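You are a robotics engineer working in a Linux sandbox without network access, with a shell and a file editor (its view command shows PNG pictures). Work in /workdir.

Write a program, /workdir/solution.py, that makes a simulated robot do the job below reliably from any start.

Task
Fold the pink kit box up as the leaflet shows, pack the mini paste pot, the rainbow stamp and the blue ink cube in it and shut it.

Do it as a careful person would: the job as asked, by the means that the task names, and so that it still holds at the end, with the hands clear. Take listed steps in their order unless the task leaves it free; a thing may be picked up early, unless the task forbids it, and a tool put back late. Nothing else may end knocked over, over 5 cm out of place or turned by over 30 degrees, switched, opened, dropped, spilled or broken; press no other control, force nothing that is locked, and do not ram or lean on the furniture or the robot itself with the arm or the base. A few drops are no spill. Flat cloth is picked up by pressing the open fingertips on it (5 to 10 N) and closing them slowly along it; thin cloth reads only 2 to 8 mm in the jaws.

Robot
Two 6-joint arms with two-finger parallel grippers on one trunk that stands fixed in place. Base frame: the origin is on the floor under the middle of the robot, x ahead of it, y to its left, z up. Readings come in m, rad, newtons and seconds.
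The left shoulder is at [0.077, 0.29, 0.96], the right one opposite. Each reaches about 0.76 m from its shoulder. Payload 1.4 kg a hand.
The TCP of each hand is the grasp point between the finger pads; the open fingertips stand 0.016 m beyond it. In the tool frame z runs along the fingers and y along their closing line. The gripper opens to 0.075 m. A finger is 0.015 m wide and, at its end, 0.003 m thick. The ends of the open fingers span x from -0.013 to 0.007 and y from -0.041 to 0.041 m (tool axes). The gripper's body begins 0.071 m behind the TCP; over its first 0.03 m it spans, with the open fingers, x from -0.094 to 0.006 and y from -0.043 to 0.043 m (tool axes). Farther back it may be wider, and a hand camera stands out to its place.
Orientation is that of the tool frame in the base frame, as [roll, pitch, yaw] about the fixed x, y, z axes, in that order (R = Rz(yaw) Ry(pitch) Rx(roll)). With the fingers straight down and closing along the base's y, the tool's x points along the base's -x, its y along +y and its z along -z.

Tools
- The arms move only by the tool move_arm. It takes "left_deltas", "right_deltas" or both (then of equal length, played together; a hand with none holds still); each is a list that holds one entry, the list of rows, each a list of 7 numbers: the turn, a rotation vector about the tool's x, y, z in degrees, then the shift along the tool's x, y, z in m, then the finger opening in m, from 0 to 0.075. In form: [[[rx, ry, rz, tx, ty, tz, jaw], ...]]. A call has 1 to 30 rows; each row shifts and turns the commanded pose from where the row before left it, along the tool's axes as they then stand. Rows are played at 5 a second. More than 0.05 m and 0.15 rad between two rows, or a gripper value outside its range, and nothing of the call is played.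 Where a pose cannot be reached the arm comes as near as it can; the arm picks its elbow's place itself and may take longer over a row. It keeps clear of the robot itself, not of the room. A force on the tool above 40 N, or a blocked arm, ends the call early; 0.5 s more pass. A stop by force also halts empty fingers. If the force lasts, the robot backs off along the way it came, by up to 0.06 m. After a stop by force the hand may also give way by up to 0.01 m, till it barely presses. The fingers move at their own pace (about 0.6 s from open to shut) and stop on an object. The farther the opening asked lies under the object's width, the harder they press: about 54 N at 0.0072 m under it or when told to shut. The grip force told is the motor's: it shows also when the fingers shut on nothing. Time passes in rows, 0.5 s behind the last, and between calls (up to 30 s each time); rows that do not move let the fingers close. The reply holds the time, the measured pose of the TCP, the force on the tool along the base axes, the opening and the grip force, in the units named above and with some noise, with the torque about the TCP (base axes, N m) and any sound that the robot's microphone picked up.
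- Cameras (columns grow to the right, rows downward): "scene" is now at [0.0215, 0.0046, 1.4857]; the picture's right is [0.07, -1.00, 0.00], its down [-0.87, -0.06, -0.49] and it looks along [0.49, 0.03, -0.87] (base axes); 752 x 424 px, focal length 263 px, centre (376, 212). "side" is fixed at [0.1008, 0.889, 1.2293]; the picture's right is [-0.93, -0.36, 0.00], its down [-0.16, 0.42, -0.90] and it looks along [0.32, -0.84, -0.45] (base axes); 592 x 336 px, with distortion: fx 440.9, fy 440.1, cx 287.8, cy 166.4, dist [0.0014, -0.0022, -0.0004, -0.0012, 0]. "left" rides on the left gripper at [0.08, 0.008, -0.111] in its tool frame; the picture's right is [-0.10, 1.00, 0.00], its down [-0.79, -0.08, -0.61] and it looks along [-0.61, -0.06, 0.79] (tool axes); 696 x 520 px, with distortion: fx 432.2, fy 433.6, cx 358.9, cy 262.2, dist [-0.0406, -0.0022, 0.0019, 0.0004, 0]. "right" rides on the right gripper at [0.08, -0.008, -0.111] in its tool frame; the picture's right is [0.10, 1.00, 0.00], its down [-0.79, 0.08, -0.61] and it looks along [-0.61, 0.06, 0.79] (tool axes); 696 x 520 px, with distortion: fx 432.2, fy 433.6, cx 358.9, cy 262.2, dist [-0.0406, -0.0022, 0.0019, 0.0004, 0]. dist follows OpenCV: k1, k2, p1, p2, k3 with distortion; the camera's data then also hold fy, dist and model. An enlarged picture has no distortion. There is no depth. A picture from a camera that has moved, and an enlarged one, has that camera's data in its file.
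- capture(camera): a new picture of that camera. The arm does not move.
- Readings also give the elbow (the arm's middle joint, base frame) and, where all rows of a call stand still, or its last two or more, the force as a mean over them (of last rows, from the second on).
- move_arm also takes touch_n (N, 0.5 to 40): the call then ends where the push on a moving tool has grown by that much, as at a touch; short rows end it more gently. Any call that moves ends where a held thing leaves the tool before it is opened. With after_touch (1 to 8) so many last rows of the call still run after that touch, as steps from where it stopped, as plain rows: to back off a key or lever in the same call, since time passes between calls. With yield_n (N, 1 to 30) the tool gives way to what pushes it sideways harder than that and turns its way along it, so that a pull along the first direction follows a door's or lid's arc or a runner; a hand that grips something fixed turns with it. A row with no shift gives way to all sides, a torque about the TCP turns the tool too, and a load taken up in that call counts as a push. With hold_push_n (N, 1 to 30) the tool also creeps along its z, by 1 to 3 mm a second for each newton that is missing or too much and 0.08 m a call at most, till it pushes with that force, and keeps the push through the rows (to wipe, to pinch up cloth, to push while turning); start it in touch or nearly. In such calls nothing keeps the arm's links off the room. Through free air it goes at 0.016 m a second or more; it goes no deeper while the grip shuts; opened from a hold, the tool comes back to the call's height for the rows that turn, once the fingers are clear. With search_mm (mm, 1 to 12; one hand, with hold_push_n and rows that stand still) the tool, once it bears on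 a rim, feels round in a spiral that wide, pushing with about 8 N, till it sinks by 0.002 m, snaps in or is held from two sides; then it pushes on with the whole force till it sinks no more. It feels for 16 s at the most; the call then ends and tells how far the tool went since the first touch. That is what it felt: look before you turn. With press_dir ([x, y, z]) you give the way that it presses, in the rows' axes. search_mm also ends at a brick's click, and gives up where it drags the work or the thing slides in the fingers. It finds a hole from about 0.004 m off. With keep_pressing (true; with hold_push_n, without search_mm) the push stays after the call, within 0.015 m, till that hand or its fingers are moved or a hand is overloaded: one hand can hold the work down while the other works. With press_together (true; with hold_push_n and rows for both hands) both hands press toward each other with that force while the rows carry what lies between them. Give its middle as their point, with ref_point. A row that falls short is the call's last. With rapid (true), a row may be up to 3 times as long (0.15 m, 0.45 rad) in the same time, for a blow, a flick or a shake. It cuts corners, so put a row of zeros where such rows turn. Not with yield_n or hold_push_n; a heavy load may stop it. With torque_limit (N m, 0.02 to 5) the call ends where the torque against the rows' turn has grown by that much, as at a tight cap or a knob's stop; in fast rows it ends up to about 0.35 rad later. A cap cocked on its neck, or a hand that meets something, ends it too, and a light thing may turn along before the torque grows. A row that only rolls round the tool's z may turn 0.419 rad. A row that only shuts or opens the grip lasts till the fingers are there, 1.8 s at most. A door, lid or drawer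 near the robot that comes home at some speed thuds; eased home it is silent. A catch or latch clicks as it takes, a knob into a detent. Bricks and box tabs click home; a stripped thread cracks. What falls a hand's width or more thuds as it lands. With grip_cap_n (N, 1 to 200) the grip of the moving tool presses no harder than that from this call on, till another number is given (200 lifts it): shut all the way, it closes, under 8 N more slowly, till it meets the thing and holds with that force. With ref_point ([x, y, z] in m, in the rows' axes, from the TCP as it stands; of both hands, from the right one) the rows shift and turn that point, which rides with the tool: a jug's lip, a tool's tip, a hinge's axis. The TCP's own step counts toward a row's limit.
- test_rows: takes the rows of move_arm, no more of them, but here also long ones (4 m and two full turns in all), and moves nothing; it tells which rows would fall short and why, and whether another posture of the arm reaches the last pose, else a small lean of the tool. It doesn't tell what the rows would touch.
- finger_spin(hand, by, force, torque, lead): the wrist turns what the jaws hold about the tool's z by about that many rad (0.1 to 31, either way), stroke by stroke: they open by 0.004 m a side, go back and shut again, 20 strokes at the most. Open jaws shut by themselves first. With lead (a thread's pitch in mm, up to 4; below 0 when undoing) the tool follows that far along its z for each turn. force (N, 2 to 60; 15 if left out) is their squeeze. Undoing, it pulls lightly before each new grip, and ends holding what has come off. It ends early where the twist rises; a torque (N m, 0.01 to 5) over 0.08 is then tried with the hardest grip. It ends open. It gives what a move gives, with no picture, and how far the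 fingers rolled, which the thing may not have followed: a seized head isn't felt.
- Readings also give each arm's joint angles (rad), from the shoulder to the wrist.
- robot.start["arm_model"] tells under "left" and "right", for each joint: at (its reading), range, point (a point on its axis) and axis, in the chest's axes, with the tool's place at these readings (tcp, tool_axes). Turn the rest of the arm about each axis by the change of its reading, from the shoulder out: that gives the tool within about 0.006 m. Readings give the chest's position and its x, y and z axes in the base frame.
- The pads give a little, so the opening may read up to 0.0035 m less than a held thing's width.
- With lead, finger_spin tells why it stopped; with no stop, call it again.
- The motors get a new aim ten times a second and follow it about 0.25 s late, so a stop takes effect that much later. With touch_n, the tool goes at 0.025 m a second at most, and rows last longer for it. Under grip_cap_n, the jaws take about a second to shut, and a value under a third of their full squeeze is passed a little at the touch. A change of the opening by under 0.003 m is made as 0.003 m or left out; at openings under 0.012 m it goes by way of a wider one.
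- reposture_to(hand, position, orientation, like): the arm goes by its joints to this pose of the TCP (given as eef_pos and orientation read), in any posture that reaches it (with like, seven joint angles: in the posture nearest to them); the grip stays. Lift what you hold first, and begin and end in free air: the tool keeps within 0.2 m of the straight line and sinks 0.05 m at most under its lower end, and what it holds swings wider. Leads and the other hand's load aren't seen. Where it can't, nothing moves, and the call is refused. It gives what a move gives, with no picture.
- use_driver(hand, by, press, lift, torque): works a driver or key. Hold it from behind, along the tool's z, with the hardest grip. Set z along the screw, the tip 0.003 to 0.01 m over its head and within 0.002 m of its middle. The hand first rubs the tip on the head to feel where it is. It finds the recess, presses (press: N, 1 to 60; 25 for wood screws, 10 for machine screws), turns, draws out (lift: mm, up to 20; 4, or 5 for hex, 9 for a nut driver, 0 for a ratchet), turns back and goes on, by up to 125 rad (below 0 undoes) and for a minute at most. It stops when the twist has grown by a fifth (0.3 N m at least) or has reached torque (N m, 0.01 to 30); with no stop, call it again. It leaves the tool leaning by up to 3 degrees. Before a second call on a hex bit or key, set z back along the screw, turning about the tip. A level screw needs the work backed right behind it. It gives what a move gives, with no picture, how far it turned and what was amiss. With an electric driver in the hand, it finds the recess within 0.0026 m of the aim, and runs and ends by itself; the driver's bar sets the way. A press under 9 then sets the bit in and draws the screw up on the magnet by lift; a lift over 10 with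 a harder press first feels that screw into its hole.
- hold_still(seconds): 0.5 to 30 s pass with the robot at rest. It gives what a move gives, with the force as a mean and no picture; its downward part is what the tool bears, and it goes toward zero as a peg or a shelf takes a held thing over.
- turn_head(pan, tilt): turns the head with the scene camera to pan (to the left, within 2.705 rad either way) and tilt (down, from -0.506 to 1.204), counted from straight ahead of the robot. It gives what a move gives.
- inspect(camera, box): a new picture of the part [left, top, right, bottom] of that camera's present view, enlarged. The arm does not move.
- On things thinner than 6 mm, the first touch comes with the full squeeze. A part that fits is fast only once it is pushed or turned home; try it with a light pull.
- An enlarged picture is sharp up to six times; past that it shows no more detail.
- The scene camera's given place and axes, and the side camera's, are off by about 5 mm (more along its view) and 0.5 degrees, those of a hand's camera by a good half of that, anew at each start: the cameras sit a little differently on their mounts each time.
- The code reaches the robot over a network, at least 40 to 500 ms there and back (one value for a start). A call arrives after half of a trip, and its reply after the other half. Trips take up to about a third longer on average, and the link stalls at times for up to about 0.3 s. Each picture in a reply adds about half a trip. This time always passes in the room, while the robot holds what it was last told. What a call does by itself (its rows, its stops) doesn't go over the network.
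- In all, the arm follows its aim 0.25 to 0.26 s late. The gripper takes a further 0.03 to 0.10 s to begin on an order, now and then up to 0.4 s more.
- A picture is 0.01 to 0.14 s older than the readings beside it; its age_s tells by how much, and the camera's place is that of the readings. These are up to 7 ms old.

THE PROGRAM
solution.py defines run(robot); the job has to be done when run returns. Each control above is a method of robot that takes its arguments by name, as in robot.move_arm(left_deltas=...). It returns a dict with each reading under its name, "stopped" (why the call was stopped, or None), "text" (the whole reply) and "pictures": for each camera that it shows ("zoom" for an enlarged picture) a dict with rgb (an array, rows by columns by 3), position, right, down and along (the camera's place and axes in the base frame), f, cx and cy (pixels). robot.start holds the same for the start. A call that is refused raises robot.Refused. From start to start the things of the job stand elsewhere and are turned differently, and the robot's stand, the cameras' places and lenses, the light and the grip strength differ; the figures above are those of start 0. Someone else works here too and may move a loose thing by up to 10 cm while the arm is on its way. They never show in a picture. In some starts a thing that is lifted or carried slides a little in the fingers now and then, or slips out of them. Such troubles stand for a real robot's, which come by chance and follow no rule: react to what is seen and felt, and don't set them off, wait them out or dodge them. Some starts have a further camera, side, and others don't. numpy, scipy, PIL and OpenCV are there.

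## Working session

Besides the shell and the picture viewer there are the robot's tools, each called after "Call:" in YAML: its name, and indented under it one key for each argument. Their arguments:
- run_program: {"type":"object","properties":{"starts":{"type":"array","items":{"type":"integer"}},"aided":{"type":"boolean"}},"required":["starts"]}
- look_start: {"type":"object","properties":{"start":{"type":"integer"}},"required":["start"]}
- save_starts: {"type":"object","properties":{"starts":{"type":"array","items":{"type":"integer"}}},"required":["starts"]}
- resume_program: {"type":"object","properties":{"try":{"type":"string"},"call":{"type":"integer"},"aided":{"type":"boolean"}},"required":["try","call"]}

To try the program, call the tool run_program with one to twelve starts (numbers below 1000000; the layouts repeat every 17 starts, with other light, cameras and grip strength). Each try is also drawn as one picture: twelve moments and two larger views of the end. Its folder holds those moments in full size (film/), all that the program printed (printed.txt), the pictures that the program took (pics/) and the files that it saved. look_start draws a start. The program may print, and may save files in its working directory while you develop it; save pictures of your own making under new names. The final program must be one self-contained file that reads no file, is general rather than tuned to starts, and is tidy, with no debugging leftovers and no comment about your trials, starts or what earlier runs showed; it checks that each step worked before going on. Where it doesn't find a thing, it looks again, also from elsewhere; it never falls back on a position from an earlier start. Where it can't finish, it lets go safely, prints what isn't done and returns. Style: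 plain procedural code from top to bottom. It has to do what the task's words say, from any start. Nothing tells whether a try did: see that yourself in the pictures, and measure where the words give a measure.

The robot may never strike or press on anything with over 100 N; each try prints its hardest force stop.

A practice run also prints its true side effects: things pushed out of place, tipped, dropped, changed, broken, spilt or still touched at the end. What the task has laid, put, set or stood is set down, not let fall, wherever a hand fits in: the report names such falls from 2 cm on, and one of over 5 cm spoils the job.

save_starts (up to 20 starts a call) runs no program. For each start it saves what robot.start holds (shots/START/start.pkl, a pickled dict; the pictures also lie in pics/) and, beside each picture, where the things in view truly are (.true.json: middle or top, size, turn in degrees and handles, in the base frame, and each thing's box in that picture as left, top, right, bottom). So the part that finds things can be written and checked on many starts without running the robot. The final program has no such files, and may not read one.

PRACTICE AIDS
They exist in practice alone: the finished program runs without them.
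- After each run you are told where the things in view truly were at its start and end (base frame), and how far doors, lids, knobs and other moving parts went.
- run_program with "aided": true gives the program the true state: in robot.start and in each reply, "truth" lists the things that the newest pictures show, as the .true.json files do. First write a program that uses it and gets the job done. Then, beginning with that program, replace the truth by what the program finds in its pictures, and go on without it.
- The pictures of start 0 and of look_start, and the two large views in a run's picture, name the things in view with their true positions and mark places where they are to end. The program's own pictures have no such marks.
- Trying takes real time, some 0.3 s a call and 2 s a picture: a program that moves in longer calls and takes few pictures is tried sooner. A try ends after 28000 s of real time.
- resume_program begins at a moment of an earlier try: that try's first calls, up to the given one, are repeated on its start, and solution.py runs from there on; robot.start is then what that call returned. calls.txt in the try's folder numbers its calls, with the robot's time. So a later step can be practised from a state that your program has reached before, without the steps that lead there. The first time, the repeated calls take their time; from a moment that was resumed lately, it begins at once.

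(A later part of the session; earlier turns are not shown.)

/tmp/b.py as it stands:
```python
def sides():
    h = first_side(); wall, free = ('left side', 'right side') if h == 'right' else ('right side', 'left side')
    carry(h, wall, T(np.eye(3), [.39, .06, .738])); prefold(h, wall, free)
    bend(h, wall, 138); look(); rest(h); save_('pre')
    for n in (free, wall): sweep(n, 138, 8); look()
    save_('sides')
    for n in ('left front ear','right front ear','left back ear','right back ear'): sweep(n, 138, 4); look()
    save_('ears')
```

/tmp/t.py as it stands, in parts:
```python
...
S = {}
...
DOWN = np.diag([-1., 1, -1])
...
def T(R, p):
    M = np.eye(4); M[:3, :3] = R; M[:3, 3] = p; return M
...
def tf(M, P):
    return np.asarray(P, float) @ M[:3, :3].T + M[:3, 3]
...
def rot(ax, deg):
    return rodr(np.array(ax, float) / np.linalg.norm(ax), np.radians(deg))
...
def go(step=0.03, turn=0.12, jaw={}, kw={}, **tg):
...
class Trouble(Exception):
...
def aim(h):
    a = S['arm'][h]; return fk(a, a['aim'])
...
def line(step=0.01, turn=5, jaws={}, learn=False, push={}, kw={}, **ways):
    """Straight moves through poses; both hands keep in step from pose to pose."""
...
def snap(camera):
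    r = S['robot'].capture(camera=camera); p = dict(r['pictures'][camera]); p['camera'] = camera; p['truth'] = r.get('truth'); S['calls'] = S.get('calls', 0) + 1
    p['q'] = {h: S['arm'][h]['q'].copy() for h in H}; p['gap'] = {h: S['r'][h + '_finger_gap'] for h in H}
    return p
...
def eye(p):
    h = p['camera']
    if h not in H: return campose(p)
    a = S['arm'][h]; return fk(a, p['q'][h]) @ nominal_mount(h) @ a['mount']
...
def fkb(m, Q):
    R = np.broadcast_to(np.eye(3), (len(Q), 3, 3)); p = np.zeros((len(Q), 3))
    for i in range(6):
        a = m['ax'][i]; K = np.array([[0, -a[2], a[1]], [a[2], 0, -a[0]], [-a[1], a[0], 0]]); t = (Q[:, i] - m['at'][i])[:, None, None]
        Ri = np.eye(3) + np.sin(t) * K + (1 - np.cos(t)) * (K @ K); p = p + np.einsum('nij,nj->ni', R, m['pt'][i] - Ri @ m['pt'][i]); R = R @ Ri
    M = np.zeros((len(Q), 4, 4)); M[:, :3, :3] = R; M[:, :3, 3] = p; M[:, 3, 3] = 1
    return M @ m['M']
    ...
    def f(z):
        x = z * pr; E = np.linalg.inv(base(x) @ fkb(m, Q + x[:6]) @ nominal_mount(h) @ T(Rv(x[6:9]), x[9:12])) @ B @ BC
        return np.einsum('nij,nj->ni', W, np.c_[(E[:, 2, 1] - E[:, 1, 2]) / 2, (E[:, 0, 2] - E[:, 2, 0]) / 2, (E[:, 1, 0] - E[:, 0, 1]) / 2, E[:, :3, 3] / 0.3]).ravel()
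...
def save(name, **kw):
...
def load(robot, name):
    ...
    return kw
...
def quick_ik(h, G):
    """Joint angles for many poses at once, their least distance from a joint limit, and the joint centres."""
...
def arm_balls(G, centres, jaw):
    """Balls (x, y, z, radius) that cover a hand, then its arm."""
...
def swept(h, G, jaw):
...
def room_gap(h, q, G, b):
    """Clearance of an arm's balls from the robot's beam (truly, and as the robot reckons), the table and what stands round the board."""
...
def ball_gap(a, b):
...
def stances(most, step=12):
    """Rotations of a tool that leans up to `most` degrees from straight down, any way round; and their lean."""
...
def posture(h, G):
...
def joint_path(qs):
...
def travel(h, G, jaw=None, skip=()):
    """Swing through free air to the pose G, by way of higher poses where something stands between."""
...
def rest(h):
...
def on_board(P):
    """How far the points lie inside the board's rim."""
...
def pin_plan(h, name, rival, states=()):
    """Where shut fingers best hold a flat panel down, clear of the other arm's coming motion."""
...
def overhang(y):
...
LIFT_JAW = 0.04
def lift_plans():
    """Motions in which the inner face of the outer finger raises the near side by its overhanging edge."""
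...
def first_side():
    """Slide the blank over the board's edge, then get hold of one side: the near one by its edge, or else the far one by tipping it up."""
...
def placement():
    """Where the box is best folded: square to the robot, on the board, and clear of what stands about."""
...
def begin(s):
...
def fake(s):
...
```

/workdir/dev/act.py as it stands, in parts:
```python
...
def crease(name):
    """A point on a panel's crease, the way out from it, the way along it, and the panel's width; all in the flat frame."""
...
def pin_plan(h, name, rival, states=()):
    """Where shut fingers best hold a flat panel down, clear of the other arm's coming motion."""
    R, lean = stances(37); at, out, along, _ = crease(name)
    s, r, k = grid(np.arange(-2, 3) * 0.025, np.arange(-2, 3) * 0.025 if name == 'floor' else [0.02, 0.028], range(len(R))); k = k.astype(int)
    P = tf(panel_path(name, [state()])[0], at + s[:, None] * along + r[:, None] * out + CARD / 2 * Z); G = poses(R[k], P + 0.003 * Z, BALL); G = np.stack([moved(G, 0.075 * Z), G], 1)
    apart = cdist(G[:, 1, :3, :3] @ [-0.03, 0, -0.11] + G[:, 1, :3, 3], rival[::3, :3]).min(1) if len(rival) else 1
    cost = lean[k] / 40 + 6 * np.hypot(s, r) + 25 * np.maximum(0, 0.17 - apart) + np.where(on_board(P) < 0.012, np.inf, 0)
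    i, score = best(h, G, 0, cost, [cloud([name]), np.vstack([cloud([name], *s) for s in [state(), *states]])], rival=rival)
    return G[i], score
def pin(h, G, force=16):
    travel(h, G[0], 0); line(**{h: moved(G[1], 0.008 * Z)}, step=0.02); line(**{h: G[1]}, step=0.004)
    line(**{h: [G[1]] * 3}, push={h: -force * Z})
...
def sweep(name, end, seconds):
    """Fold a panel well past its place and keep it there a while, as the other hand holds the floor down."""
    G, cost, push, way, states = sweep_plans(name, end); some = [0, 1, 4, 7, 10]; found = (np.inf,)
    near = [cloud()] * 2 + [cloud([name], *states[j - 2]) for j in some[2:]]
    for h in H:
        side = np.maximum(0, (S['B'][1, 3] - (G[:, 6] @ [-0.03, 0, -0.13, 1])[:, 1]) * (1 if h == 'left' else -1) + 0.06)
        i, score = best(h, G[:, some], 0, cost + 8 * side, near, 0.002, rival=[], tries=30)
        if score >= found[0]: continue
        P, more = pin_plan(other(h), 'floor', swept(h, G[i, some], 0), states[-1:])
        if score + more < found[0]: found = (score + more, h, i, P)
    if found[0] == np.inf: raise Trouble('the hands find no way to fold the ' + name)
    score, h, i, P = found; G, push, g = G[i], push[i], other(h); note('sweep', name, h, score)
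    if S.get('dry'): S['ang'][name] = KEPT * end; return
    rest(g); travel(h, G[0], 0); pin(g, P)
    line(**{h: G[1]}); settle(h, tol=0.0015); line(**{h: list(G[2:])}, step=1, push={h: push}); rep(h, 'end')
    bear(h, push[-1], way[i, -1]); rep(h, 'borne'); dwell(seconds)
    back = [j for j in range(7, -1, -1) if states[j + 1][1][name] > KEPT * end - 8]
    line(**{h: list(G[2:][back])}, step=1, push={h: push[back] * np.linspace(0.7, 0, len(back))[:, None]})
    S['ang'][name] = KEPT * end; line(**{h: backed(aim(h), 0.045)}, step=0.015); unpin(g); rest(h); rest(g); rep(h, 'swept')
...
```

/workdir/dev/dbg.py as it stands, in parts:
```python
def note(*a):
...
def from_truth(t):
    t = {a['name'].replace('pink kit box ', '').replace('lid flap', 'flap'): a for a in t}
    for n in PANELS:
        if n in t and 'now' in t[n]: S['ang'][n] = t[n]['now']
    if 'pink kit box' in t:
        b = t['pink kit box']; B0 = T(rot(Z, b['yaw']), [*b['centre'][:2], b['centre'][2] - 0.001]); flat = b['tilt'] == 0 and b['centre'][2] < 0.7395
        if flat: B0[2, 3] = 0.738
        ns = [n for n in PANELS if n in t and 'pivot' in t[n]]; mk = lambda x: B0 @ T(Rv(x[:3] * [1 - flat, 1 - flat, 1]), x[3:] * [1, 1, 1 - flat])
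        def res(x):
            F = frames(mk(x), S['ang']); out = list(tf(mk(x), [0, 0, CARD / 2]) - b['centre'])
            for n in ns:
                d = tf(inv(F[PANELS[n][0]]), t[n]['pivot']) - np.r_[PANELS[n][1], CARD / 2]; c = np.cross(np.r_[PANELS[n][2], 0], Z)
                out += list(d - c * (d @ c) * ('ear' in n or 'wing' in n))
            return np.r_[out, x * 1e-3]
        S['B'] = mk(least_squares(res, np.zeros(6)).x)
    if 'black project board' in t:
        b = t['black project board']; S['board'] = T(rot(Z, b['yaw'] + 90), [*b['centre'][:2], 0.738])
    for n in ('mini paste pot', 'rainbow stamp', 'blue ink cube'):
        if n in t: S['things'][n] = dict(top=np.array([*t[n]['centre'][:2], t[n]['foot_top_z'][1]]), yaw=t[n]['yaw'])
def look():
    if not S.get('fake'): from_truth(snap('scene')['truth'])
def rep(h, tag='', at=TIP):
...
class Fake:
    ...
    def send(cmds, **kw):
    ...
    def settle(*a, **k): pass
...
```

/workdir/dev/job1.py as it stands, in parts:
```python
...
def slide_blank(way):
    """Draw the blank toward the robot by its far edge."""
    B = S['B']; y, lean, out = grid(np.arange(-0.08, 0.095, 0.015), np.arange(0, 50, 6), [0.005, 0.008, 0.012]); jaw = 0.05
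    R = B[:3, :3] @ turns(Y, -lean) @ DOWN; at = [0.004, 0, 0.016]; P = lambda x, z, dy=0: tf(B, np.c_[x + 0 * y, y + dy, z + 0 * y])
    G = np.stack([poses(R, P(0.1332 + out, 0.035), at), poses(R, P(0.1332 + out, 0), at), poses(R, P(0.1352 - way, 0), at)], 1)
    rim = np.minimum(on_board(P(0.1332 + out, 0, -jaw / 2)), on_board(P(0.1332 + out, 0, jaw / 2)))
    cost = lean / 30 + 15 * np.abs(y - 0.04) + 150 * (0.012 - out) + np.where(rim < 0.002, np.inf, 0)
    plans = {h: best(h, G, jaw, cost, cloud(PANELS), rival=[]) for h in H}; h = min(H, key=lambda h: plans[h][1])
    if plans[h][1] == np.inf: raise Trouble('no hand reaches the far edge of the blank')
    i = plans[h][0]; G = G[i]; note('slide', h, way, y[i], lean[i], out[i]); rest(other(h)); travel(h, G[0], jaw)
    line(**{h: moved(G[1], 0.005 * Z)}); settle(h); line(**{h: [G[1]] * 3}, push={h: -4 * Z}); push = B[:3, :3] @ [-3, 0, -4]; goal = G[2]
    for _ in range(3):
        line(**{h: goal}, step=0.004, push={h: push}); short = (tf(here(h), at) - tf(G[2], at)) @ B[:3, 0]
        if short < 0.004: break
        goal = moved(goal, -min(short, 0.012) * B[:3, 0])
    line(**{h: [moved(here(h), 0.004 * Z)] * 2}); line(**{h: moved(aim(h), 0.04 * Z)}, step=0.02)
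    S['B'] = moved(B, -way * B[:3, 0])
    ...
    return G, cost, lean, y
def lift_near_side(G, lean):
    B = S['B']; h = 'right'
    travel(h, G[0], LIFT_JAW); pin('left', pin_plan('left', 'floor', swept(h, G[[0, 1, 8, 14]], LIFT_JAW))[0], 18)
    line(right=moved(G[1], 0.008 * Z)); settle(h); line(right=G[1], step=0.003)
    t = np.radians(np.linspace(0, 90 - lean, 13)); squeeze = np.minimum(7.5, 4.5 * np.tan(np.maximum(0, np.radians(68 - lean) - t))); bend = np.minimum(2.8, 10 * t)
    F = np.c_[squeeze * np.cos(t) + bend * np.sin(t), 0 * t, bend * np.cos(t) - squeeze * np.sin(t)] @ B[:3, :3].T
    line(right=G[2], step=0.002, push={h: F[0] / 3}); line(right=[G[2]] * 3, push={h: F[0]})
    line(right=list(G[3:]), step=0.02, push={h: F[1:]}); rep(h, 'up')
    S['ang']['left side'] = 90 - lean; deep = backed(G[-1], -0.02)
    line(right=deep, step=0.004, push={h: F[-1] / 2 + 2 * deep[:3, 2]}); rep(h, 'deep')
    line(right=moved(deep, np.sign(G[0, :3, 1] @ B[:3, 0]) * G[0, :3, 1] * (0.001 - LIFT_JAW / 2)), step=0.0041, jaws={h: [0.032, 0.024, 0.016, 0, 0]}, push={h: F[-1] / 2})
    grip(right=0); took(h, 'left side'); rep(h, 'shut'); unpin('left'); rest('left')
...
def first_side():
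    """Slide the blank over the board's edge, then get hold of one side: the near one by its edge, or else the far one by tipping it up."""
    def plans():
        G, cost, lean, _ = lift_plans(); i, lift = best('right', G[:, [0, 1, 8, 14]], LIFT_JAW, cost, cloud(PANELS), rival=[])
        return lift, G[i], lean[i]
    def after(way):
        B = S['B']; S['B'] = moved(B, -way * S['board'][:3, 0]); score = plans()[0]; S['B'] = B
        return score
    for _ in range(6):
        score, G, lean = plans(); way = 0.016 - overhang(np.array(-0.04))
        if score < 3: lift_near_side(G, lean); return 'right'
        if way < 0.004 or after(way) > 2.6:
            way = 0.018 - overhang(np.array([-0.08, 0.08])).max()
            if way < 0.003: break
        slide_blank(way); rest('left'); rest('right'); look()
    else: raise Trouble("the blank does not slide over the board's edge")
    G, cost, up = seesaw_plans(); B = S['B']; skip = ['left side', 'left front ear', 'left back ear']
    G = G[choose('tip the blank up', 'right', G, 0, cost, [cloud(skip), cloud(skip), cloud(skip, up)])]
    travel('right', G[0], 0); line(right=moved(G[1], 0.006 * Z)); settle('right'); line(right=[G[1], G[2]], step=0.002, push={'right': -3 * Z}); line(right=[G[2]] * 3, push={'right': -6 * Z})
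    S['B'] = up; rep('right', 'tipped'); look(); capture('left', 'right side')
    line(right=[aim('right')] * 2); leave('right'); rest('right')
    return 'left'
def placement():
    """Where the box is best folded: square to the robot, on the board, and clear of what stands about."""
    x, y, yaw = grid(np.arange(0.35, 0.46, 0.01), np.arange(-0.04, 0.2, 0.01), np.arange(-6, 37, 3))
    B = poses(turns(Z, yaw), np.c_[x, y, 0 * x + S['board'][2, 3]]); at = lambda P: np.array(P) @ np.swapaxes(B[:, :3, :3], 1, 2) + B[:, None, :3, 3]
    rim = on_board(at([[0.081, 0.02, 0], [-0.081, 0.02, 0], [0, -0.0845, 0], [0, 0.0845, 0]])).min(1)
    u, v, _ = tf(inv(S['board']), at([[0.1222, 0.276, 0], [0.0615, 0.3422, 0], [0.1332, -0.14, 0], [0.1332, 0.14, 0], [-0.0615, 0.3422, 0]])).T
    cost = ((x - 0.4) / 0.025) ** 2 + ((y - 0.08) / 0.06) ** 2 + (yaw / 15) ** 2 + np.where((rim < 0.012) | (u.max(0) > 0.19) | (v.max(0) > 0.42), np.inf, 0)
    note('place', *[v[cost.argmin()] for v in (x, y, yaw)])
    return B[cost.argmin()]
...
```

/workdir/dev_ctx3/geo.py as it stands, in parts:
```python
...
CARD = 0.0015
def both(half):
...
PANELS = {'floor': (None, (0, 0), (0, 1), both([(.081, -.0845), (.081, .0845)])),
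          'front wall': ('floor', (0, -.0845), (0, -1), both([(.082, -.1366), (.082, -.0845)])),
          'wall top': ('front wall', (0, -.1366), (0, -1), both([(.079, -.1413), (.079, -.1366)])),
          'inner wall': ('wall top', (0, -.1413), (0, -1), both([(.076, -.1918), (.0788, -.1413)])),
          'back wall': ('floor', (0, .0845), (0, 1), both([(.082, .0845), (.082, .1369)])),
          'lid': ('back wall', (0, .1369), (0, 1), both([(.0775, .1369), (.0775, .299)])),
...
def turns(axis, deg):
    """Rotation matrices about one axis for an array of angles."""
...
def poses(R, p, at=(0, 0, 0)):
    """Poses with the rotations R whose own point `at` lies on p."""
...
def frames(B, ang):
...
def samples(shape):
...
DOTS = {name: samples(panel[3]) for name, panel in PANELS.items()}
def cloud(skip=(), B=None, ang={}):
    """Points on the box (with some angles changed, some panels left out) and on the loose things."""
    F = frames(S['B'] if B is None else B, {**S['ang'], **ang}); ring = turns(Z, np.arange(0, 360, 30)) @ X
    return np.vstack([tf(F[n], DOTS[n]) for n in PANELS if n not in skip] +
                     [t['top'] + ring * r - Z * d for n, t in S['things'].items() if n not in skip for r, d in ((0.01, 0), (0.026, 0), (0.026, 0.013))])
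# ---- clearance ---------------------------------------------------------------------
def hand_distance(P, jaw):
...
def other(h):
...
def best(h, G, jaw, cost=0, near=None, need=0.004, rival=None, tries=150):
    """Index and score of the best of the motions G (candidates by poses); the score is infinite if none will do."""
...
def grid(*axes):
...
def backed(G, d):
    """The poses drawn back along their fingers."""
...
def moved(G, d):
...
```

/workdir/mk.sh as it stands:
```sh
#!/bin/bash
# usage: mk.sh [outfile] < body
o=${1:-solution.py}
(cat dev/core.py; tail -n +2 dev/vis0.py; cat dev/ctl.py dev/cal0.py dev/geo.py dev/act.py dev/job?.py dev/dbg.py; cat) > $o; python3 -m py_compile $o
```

View /tmp/a.png

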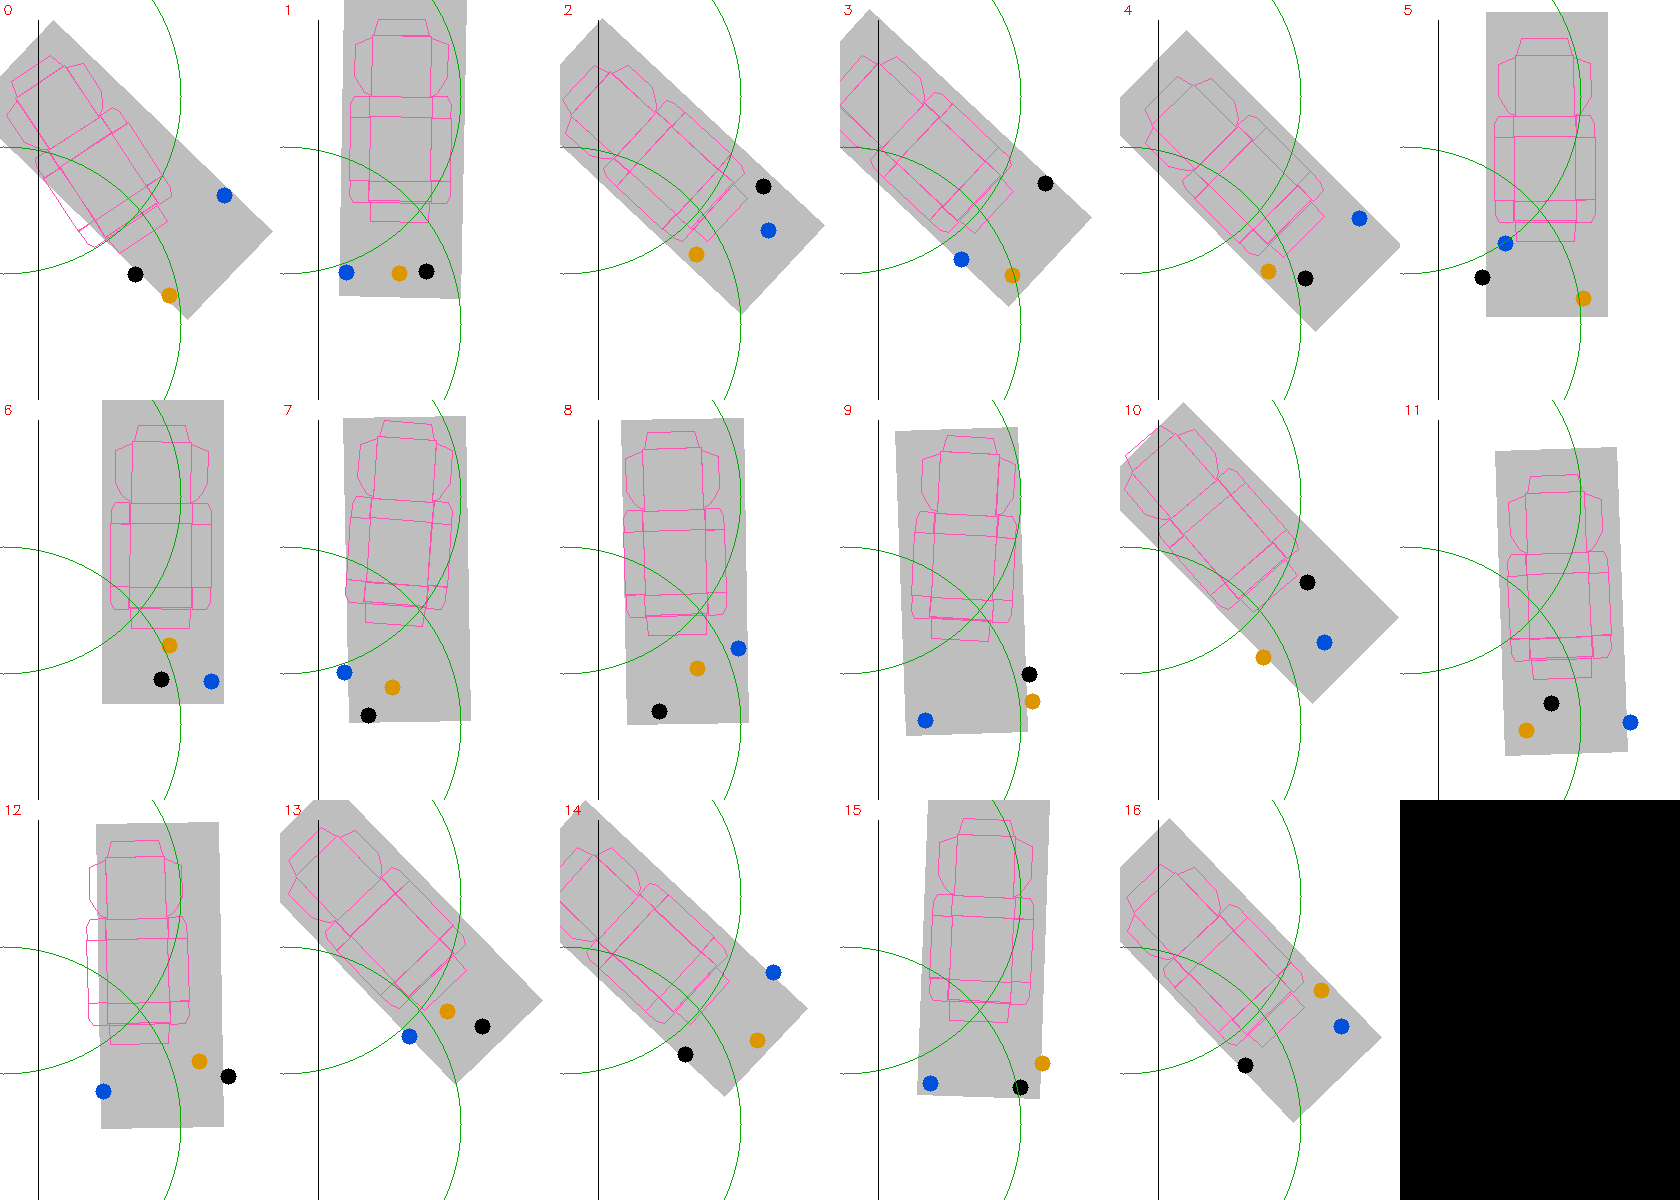

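```bash
cd /workdir && python3 - <<'E'
s=open('dev/geo.py').read()
a=s.index('def cloud('); b=s.index('# ---- clearance')
s=s[:a]+'''POT = 'mini paste pot'
SIZES = {POT: (0.04, 0.04, 0.028), 'rainbow stamp': (0.045, 0.035, 0.022), 'blue ink cube': (0.035, 0.035, 0.02)}
def rim(name):
    """The outline of a thing's foot."""
    return (turns(Z, np.arange(0, 360, 22.5)) @ X)[:, :2] * 0.02 if name == POT else np.array(both([(0.5, -0.5), (0.5, 0.5)])) * SIZES[name][:2]
DOTS.update({name: np.vstack([samples(rim(name)) + z * size[2] * Z for z in (0.4, 1)]) for name, size in SIZES.items()})
def cloud(skip=(), B=None, ang={}):
    """Points on the box (with some angles changed, some panels left out) and on the loose things."""
    F = {**frames(S['B'] if B is None else B, {**S['ang'], **ang}), **S['things']}
    return np.vstack([tf(F[n], DOTS[n]) for n in F if n not in skip] + [[0, 0, 0]])
'''+s[b:]
open('dev/geo.py','w').write(s)
s=open('dev/dbg.py').read()
s=s.replace("dict(top=np.array([*t[n]['centre'][:2], t[n]['foot_top_z'][1]]), yaw=t[n]['yaw'])","T(rot(Z, t[n]['yaw']), np.array(t[n]['centre']) - SIZES[n][2] / 2 * Z)")
open('dev/dbg.py','w').write(s)
s=open('dev/job1.py').read()
s=s.replace("    rim = np.minimum(","    inside = np.minimum(").replace("np.where(rim < 0.002","np.where(inside < 0.002").replace("    rim = on_board(at(","    inside = on_board(at(").replace("(rim < 0.012)","(inside < 0.012)")
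open('dev/job1.py','w').write(s)
E
cat > dev/job2.py <<'E'
# ---- the loose things --------------------------------------------------------------------
def thing_grips(name):
    """Grips from above in a thing's own frame, their cost, and the width between the fingers."""
    turn, lean = grid(np.arange(0, 360, 30 if name == POT else 90), np.arange(-54, 55, 6)); width = np.where(turn % 180, *SIZES[name][:2])
    height = 0.013 + max(0, S['board'][2, 3] - S['things'][name][2, 3])
    return poses(turns(Z, turn) @ turns(Y, lean) @ DOWN, np.tile(height * Z, (len(turn), 1)), [-0.001, 0, 0.008]), np.abs(lean) / 20 + 50 * (width - 0.035), width
def shift_thing(name, spots, cost):
    """Pick a thing up and set it down on the best of the spots."""
    grips, price, width = thing_grips(name); near = cloud([name]); G = S['things'][name] @ grips; found = (np.inf,)
    G = np.stack([moved(G, 0.085 * Z), backed(G, 0.045), G], 1)
    for h in H:
        price_h = price + np.array([best(h, G[i:i + 1], width[i] + 0.024, 0, near, 0.002, [])[1] for i in range(len(G))])
        for i in np.argsort(price_h)[:14]:
            if price_h[i] >= found[0]: break
            P = spots @ grips[i]; P = np.stack([moved(P, 0.085 * Z), P], 1); j, score = best(h, P, width[i] + 0.014, cost, near, 0.004, [], 20)
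            if price_h[i] + score < found[0]: found = (price_h[i] + score, h, i, j, P[j])
    if found[0] == np.inf: raise Trouble('no hand finds a way to move the ' + name)
    score, h, i, j, P = found; G = G[i]; note('move', name, h, score, price[i], spots[j, :2, 3].round(2))
    rest(other(h)); travel(h, G[1], min(0.075, width[i] + 0.024)); line(**{h: backed(G[2], 0.028)}); settle(h, tol=0.0015); line(**{h: G[2]}, step=0.007); settle(h, tol=0.002)
    send({h: [(S['arm'][h]['cmd'], 0)]}, grip_cap_n=15); rep(h, 'grip'); line(**{h: G[0]}, step=0.015)
    del S['things'][name]; travel(h, P[0]); line(**{h: moved(P[1], 0.008 * Z)}, step=0.015); settle(h, tol=0.002); line(**{h: moved(P[1], -0.002 * Z)}, step=0.004); rep(h, 'down')
    send({h: [(S['arm'][h]['cmd'], width[i] + 0.014)]}, grip_cap_n=200); line(**{h: P[0]}, step=0.015); S['things'][name] = spots[j]
def footprint(boxes):
    return np.vstack([tf(B, DOTS[n]) for B in boxes for n in PANELS])[::2, :2]
def clear_way(boxes):
    """Set aside the things that lie where the flat blank is to go."""
    zone = footprint(boxes); u, v, yaw = grid(np.arange(-0.135, 0.136, 0.015), np.arange(-0.375, 0, 0.015), np.arange(0, 180, 30))
    spots = S['board'] @ poses(turns(Z, yaw), np.c_[u, v, 0 * u]); room = cdist(spots[:, :2, 3], zone).min(1)
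    for name in SIZES:
        if cdist([S['things'][name][:2, 3]], zone).min() > 0.04: continue
        apart = cdist(spots[:, :2, 3], [M[:2, 3] for n, M in S['things'].items() if n != name]).min(1); k = (room > 0.05) & (apart > 0.06)
        shift_thing(name, spots[k], 25 * np.maximum(0, 0.09 - room[k]) + 25 * np.maximum(0, 0.09 - apart[k])); look()
def pack(name):
    x, y, yaw = grid([-0.033, 0.033], [-0.03, 0.036], np.arange(0, 360, 15)); spots = S['B'] @ poses(turns(Z, yaw), np.c_[x, y, 0 * x + CARD])
    k = cdist(spots[:, :2, 3], [M[:2, 3] for n, M in S['things'].items() if n != name]).min(1) > 0.052
    shift_thing(name, spots[k], np.abs((yaw[k] + 45) % 90 - 45) / 60)
E
python3 - <<'E'
s=open('/workdir/dev/job1.py').read()
s=s.replace("""    cost = ((x - 0.4) / 0.025) ** 2 + ((y - 0.08) / 0.06) ** 2 +""","""    P = np.einsum('nji,nkj->nki', B[:, :3, :3], np.array([M[:3, 3] for M in S['things'].values()]) - B[:, None, :3, 3])
    crowded = (cdist(P.reshape(-1, 3)[:, :2], footprint([np.eye(4)])).min(1) < 0.041).reshape(len(B), -1).sum(1)
    cost = 0.5 * crowded + ((x - 0.39) / 0.025) ** 2 + ((y - 0.06) / 0.04) ** 2 +""")
open('/workdir/dev/job1.py','w').write(s)
E
./off.sh "P=placement(); clear_way([S['B'], moved(S['B'], -max(0,0.016-overhang(np.array(-0.04)))*S['board'][:3,0]), P])" | sed 's/mini paste //g; s/rainbow //g; s/blue ink //g'
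```

```text
0;place 0.38 0.04 21.0;move pot right 1.629 0.25 [ 0.57 -0.22];1s;
1;place 0.39 0.07 3.0;0s;
2;place 0.38 0.04 24.0;move stamp right 0.0 0.0 [ 0.53 -0.24];0s;
3;place 0.38 0.03 24.0;move cube right 2.918 0.9 [ 0.59 -0.12];0s;
4;place 0.38 0.04 21.0;move stamp right 0.158 0.0 [ 0.54 -0.26];0s;
5;place 0.39 0.06 0.0;move cube right 0.0 0.0 [ 0.32 -0.26];0s;
6;place 0.41 0.06 -6.0;move stamp right 0.514 0.3 [ 0.34 -0.22];0s;
7;place 0.39 0.06 0.0;0s;
8;place 0.39 0.08 0.0;0s;
9;place 0.39 0.06 0.0;0s;
10;place 0.37 0.05 6.0;move pot left 1.75 1.75 [0.61 0.12];move stamp right 0.418 0.0 [ 0.54 -0.19];1s;
11;place 0.41 0.06 0.0;0s;
12;place 0.41 0.06 0.0;0s;
13;place 0.38 0.06 6.0;move stamp left 1.8 1.8 [0.63 0.1 ];move cube right 0.915 0.0 [ 0.51 -0.16];0s;
14;place 0.38 0.04 24.0;move pot right 0.917 0.25 [ 0.48 -0.19];0s;
15;place 0.39 0.06 0.0;0s;
16;place 0.38 0.02 21.0;move pot right 0.25 0.25 [ 0.51 -0.26];0s;
```

```bash
cd /workdir && python3 - <<'E'
s=open('/tmp/b.py').read()
s=s.replace("    h = first_side()","    P=placement(); clear_way([S['B'], moved(S['B'], -max(0,0.016-overhang(np.array(-0.04)))*S['board'][:3,0]), P]); rest('left'); rest('right')\n    h = first_side()").replace("T(np.eye(3), [.39, .06, .738])","P")
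open('/tmp/b.py','w').write(s)
E
(cat /tmp/b.py; echo "import sys; sys.path.insert(0,'/workdir/dev'); fake(5); rest('left'); rest('right'); sides()") | ./mk.sh /tmp/t.py; echo; python3 /tmp/t.py 2>&1 | tr '\n' ';'
(cat /tmp/b.py; cat <<'E'
def run(robot):
    load(robot,'a5cal'); begin(5); look()
    try: sides()
    except Trouble as e: print('TROUBLE',e)
E
) | ./mk.sh
```

```text
place 0.39 0.06 0.0;move blue ink cube right 0.0 0.0 [ 0.32 -0.26];slide left 0.038 0.04 18.0 0.012;pin right side 3.057;bend 102;draw back right 0.00;sweep right side left 2.869;sweep left side right 2.588;sweep left front ear right 2.883;sweep right front ear right 2.316;sweep left back ear left 2.699;sweep right back ear left 4.168;
```

Call:
resume_program:
  try: "028_start5"
  call: 37
  aided: true

```text
start 5: the program ran to its end; ended at 157 s after 39 calls; force stops 0; side effects: none; picture: runs/035_start5/film.png
truly, at the start (base frame, m): pink kit box middle [0.432, 0.108, 0.739], turned 0.0 degrees; mini paste pot middle [0.266, -0.178, 0.749], turned -130.0 degrees; pink kit box inside top [0.432, 0.11, 0.74], turned 0.0 degrees; rainbow stamp middle [0.534, -0.234, 0.749], turned 17.0 degrees; blue ink cube middle [0.327, -0.089, 0.748], turned 0.0 degrees; pink kit box left side middle [0.325, 0.108, 0.739], turned to -0.0 degrees (shut 90.0, open 0.0); pink kit box left back ear middle [0.324, 0.218, 0.739], turned to 0.0 degrees (shut 90.0, open 0.0); pink kit box left front ear middle [0.325, -0.004, 0.739], turned to -0.0 degrees (shut 90.0, open 0.0); black project board middle [0.437, 0.12, 0.734], turned -90.0 degrees; pink kit box back wall middle [0.431, 0.219, 0.739], turned to -0.0 degrees (shut 90.0, open 0.0); pink kit box front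 wall middle [0.432, -0.002, 0.739], turned to -0.0 degrees (shut 90.0, open 0.0); pink kit box inner wall middle [0.432, -0.059, 0.739], turned to -0.0 degrees (shut 90.0, open 0.0); pink kit box left lid wing middle [0.332, 0.329, 0.739], turned to 0.0 degrees (shut 90.0, open 0.0); pink kit box wall top middle [0.432, -0.031, 0.739], turned to -0.0 degrees (shut 90.0, open 0.0); pink kit box right side middle [0.539, 0.109, 0.739], turned to -0.0 degrees (shut 90.0, open 0.0); pink kit box lid middle [0.431, 0.326, 0.739], turned to 0.0 degrees (shut 90.0, open 0.0)
truly, at the end (base frame, m): pink kit box middle [0.393, 0.113, 0.739], turned -1.0 degrees; mini paste pot middle [0.266, -0.178, 0.749], turned -130.0 degrees; pink kit box inside top [0.393, 0.114, 0.74], turned -1.0 degrees; rainbow stamp middle [0.534, -0.234, 0.749], turned 17.0 degrees; blue ink cube middle [0.337, -0.167, 0.748], turned -4.0 degrees; pink kit box left side middle [0.285, 0.114, 0.739], turned to -0.0 degrees (shut 90.0, open 0.0); pink kit box left back ear middle [0.287, 0.224, 0.739], turned to 0.0 degrees (shut 90.0, open 0.0); pink kit box left front ear middle [0.285, 0.002, 0.739], turned to 0.0 degrees (shut 90.0, open 0.0); pink kit box back wall middle [0.394, 0.223, 0.739], turned to -0.0 degrees (shut 90.0, open 0.0); pink kit box front wall middle [0.391, 0.002, 0.739], turned to -0.0 degrees (shut 90.0, open 0.0); black project board middle [0.437, 0.12, 0.734], turned -90.0 degrees; pink kit box wall top middle [0.391, -0.027, 0.739], turned to 0.0 degrees (shut 90.0, open 0.0); pink kit box inner wall middle [0.391, -0.055, 0.739], turned to 0.0 degrees (shut 90.0, open 0.0); pink kit box left lid wing middle [0.297, 0.335, 0.739], turned to 0.0 degrees (shut 90.0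, open 0.0); pink kit box right side middle [0.5, 0.111, 0.739], turned to -0.0 degrees (shut 90.0, open 0.0); pink kit box lid middle [0.395, 0.33, 0.739], turned to 0.0 degrees (shut 90.0, open 0.0)
truly, parts that move: pink kit box left side turns from 90 (shut) to 0 (open) degrees: -0 at the start, -0 to -0 on the way, -0 at the end; pink kit box left back ear turns from 90 (shut) to 0 (open) degrees: 0 at the start, 0 to 0 on the way, 0 at the end; pink kit box left front ear turns from 90 (shut) to 0 (open) degrees: -0 at the start, -0 to -0 on the way, 0 at the end; pink kit box back wall turns from 90 (shut) to 0 (open) degrees: -0 at the start, -0 to -0 on the way, -0 at the end; pink kit box front wall turns from 90 (shut) to 0 (open) degrees: -0 at the start, -0 to -0 on the way, -0 at the end; pink kit box inner wall turns from 90 (shut) to 0 (open) degrees: -0 at the start, -0 to -0 on the way, 0 at the end; pink kit box left lid wing turns from 90 (shut) to 0 (open) degrees: 0 at the start, 0 to 0 on the way, 0 at the end; pink kit box wall top turns from 90 (shut) to 0 (open) degrees: -0 at the start, -0 to -0 on the way, 0 at the end
place 0.39 0.06 0.0
move blue ink cube right 0.0 0.0 [ 0.32 -0.26]
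grip [-110. -198.    3.] [-2. -1. -2.] [ 1. -1.  4.] 0.0  | box [0.432, 0.108, 0.739] 0.0 t0
down [-121. -363.    1.] [-3.  1. -2.] [ 0. -0.  3.] 0.0  | box [0.432, 0.108, 0.739] 0.0 t0
slide left 0.038 0.04 24.0 0.012
TROUBLE the left hand finds no free way
```

```bash
cd /workdir && cat >> dev/dbg.py <<'E'
def guard(f, *a):
    import traceback
    try: f(*a)
    except Trouble as e:
        print('TROUBLE', e, [t.name for t in traceback.extract_tb(e.__traceback__)][1:]); save('trouble')
def offline(name):
    fake(0); load(S['robot'], name); S['fake'] = 1
E
./mk.sh /tmp/t.py <<'E'
import sys; sys.path.insert(0,'/workdir/dev'); offline('a5cal'); begin(5); S['B']=T(rot(Z,-1),[.393,.113,.738]); S['things']['blue ink cube'][:2,3]=[.337,-.167]
rest('left'); rest('right'); guard(first_side)
for h in H: print(aim(h))
E
python3 /tmp/t.py; tail -8 runs/035_start5/calls.txt | cut -c1-200
```

```text
TROUBLE the left hand finds no free way ['first_side', 'lift_near_side', 'pin', 'travel']
saved trouble at call 37
[[-1.    0.   -0.    0.25]
 [ 0.    1.   -0.    0.46]
 [ 0.   -0.   -1.    1.  ]
 [ 0.    0.    0.    1.  ]]
[[-0.0175 -0.9334  0.3583  0.2669]
 [-0.9998  0.0163 -0.0063  0.1162]
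 [ 0.     -0.3584 -0.9336  0.7945]
 [ 0.      0.      0.      1.    ]]
69 143.7 s move_arm
70 144.8 s move_arm
71 146.0 s move_arm
72 147.2 s move_arm
73 150.5 s move_arm
74 150.8 s capture
75 152.1 s move_arm
76 156.5 s move_arm
```

```bash
cd /workdir && ./mk.sh /tmp/t.py <<'E'
import sys; sys.path.insert(0,'/workdir/dev'); offline('trouble')
G, cost, lean, _ = lift_plans(); i, lift = best('right', G[:, [0, 1, 8, 14]], LIFT_JAW, cost, cloud(PANELS), rival=[])
P,sc=pin_plan('left','floor',swept('right', G[i,[0, 1, 8, 14]], LIFT_JAW)); print(sc,P)
h='left'; rival = swept(other(h), aim(other(h)), S['arm'][other(h)]['jaw'])
Q=joint_path([S['arm'][h]['aim'],posture(h,P[0])]); PP=fkb(S['arm'][h],Q); b=arm_balls(PP,quick_ik(h,PP)[2],0)
print(np.degrees(Q[[0,-1]])); print(room_gap(h,Q,PP,b)); print([round(ball_gap(x,rival),3) for x in b])
E
python3 /tmp/t.py
```

```text
inf [[[-0.809   0.      0.5878  0.3356]
  [ 0.      1.      0.      0.0639]
  [-0.5878  0.     -0.809   0.8282]
  [ 0.      0.      0.      1.    ]]

 [[-0.809   0.      0.5878  0.3356]
  [ 0.      1.      0.      0.0639]
  [-0.5878  0.     -0.809   0.7532]
  [ 0.      0.      0.      1.    ]]]
[[-29.4533   4.1681  98.2248  77.493   90.8916 -31.1814]
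 [ 47.3019  16.1041 126.5093  12.6337 114.5284  40.0644]]
[0.1279 0.1276 0.1274 0.1271 0.1269 0.1266 0.1264 0.1261 0.1259 0.1256 0.1254 0.1131 0.0993 0.0845 0.0688 0.0521 0.0343 0.0155]
[np.float64(0.076), np.float64(0.074), np.float64(0.071), np.float64(0.069), np.float64(0.066), np.float64(0.064), np.float64(0.061), np.float64(0.048), np.float64(0.026), np.float64(0.008), np.float64(-0.011), np.float64(-0.018), np.float64(-0.01), np.float64(-0.023), np.float64(-0.015), np.float64(-0.02), np.float64(-0.005), np.float64(-0.022)]
```

```bash
cd /workdir && python3 - <<'E'
s=open('dev/act.py').read()
s=s.replace('''def pin(h, G, force=16):''','''def with_pin(hands, G, jaw, cost, near, states=(), name='floor'):
    """The best of the motions G that leaves the other hand room to hold the box down: score, hand, index and the other hand's poses."""
    found = (np.inf, None, 0, None); body = (G[:, G.shape[1] // 2] @ [-0.044, 0, -0.15, 1])[:, 1] - S['B'][1, 3]
    for h in hands:
        across = np.maximum(0, 0.15 + body * (1 if h == 'right' else -1)); tried = set()
        for shy in (2, 12, 40):
            i, score = best(h, G, jaw, cost + shy * across, near, 0.002, [], 30); score -= shy * across[i]
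            if score >= found[0] or i in tried: continue
            P, more = pin_plan(other(h), name, swept(h, G[i], jaw), states); tried.add(i)
            if score + more < found[0]: found = (score + more, h, i, P)
    return found
def pin(h, G, force=16):''')
a=s.index("    for h in H:\n        side = np.maximum"); b=s.index("    if found[0] == np.inf: raise Trouble('the hands find no way to fold")
s=s[:a]+"    found = with_pin(H, G[:, some], 0, cost, near, states[-1:])\n"+s[b:]
s=s.replace("some = [0, 1, 4, 7, 10]; found = (np.inf,)","some = [0, 1, 4, 7, 10]")
s=s.replace("    R, lean = stances(37); at, out, along, _ = crease(name)","    R, lean = stances(49); at, out, along, _ = crease(name)")
open('dev/act.py','w').write(s)
s=open('dev/job1.py').read()
s=s.replace("def lift_near_side(G, lean):","def lift_near_side(G, lean, P):").replace("pin('left', pin_plan('left', 'floor', swept(h, G[[0, 1, 8, 14]], LIFT_JAW))[0], 18)","pin('left', P, 18)")
s=s.replace('''i, lift = best('right', G[:, [0, 1, 8, 14]], LIFT_JAW, cost, cloud(PANELS), rival=[])
        return lift, G[i], lean[i]''','''score, _, i, P = with_pin(['right'], G[:, [0, 1, 8, 14]], LIFT_JAW, cost, cloud(PANELS))
        note('lift', score); return score, G[i], lean[i], P''')
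s=s.replace("score, G, lean = plans()","score, *plan = plans()").replace("if score < 3: lift_near_side(G, lean)","if score < 7: lift_near_side(*plan)").replace("after(way) > 2.6","after(way) > 6")
open('dev/job1.py','w').write(s)
s=open('dev/job2.py').read()
s=s.replace("    rest(other(h)); travel(h, G[1], min(0.075, width[i] + 0.024)); line","    rest(other(h)); travel(h, G[1], min(0.075, width[i] + 0.024)); was = S['things'][name]; look()\n    if np.linalg.norm(S['things'][name][:3, 3] - was[:3, 3]) > 0.005: return shift_thing(name, spots, cost)\n    line")
open('dev/job2.py','w').write(s)
s=open('dev/dbg.py').read()
s=s.replace("    if not S.get('fake'): from_truth(snap('scene')['truth'])","    if not S.get('fake'): from_truth(snap('scene')['truth'] + snap('right')['truth'])")
open('dev/dbg.py','w').write(s)
E
./off.sh "P=placement(); clear_way([S['B'], moved(S['B'], -max(0,0.016-overhang(np.array(-0.04)))*S['board'][:3,0]), P]); rest('left'); rest('right'); h=first_side(); w,f=('left side','right side')[::1 if h=='right' else -1]; carry(h,w,P); prefold(h,w,f); bend(h,w,138); rest(h); sweep(f,138,8); sweep(w,138,8)" "range(17)" "^move\|^draw\|^place" | sed 's/left/L/g; s/right/R/g'
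```

```text
0;lift 1.657;pin R side 0.192;bend 120;sweep R side L 1.322;sweep L side L 1.818;3s;
1;lift inf;lift inf;slide L 0.039 0.04 12.0 0.012;lift inf;tip the blank up R 1.16;take the R side L 1.29;capture 56;hold L R side 0.829;pin L side 0.539;bend 138;sweep L side L 2.613;sweep R side L 1.406;3s;
2;lift inf;lift 1.23;slide L 0.038 0.04 12.0 0.012;lift 1.224;pin R side 0.192;bend 114;sweep R side L 1.405;sweep L side L 2.112;4s;
3;lift inf;lift 1.71;slide L 0.037 0.04 12.0 0.012;lift 1.714;pin R side 0.192;bend 120;sweep R side L 1.354;sweep L side L 1.83;4s;
4;lift inf;lift 0.873;slide L 0.037 0.04 12.0 0.012;lift 0.874;hold R L side 0.0;pin R side 1.054;bend 108;sweep R side L 1.322;sweep L side L 2.085;4s;
5;lift inf;lift 1.602;slide L 0.038 0.04 18.0 0.012;lift 1.602;pin R side 0.909;bend 114;sweep R side L 2.192;sweep L side L 2.02;4s;
6;lift inf;lift 2.291;slide L 0.037 0.04 30.0 0.012;lift 2.3;pin R side 0.986;bend 114;sweep R side R 3.256;sweep L side R 2.023;3s;
7;lift inf;lift inf;slide L 0.017 0.04 12.0 0.012;lift inf;tip the blank up R 0.97;take the R side L 1.78;capture 60;hold L R side 1.12;pin L side 0.362;bend 138;sweep L side R 2.698;sweep R side L 1.395;3s;
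8;lift inf;lift inf;slide L 0.017 0.04 6.0 0.012;lift inf;tip the blank up R 0.91;take the R side L 1.29;capture 56;TROUBLE the R hand finds no free way;0s;
9;lift inf;lift inf;slide L 0.045 0.04 24.0 0.012;lift inf;tip the blank up R 1.28;take the R side L 1.60;capture 52;pin L side 0.544;bend 138;sweep L side R 2.653;sweep R side L 1.395;3s;
10;lift inf;lift 1.657;slide L 0.028 0.04 12.0 0.012;lift 1.692;hold R L side 1.037;pin R side 0.492;bend 132;sweep R side L 2.01;sweep L side L 2.013;4s;
11;lift inf;lift 1.844;slide L 0.038 0.04 36.0 0.012;lift 1.844;pin R side 0.909;bend 114;sweep R side L 3.331;sweep L side R 2.144;2s;
12;lift 1.752;pin R side 0.909;bend 114;sweep R side L 3.331;sweep L side R 2.144;3s;
13;lift inf;lift 1.552;slide L 0.037 0.04 12.0 0.012;lift 1.554;hold R L side 0.468;pin R side 0.923;bend 114;sweep R side L 1.985;sweep L side L 2.013;4s;
14;lift inf;lift 2.074;slide L 0.038 0.04 12.0 0.012;lift 2.074;pin R side 0.192;bend 120;sweep R side L 1.286;sweep L side L 1.83;4s;
15;lift inf;lift 2.411;slide L 0.038 0.04 18.0 0.012;lift 2.411;pin R side 0.304;bend 138;sweep R side L 2.192;sweep L side L 2.02;3s;
16;lift inf;lift 1.655;slide L 0.037 0.04 12.0 0.012;lift 1.658;pin R side 0.343;bend 120;sweep R side L 1.337;sweep L side L 1.818;3s;
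```

```bash
cd /workdir && (cat /tmp/b.py; cat <<'E'
def run(robot):
    load(robot,'a5cal'); begin(5); look(); guard(sides)
E
) | ./mk.sh
```

```text
(no output)
```

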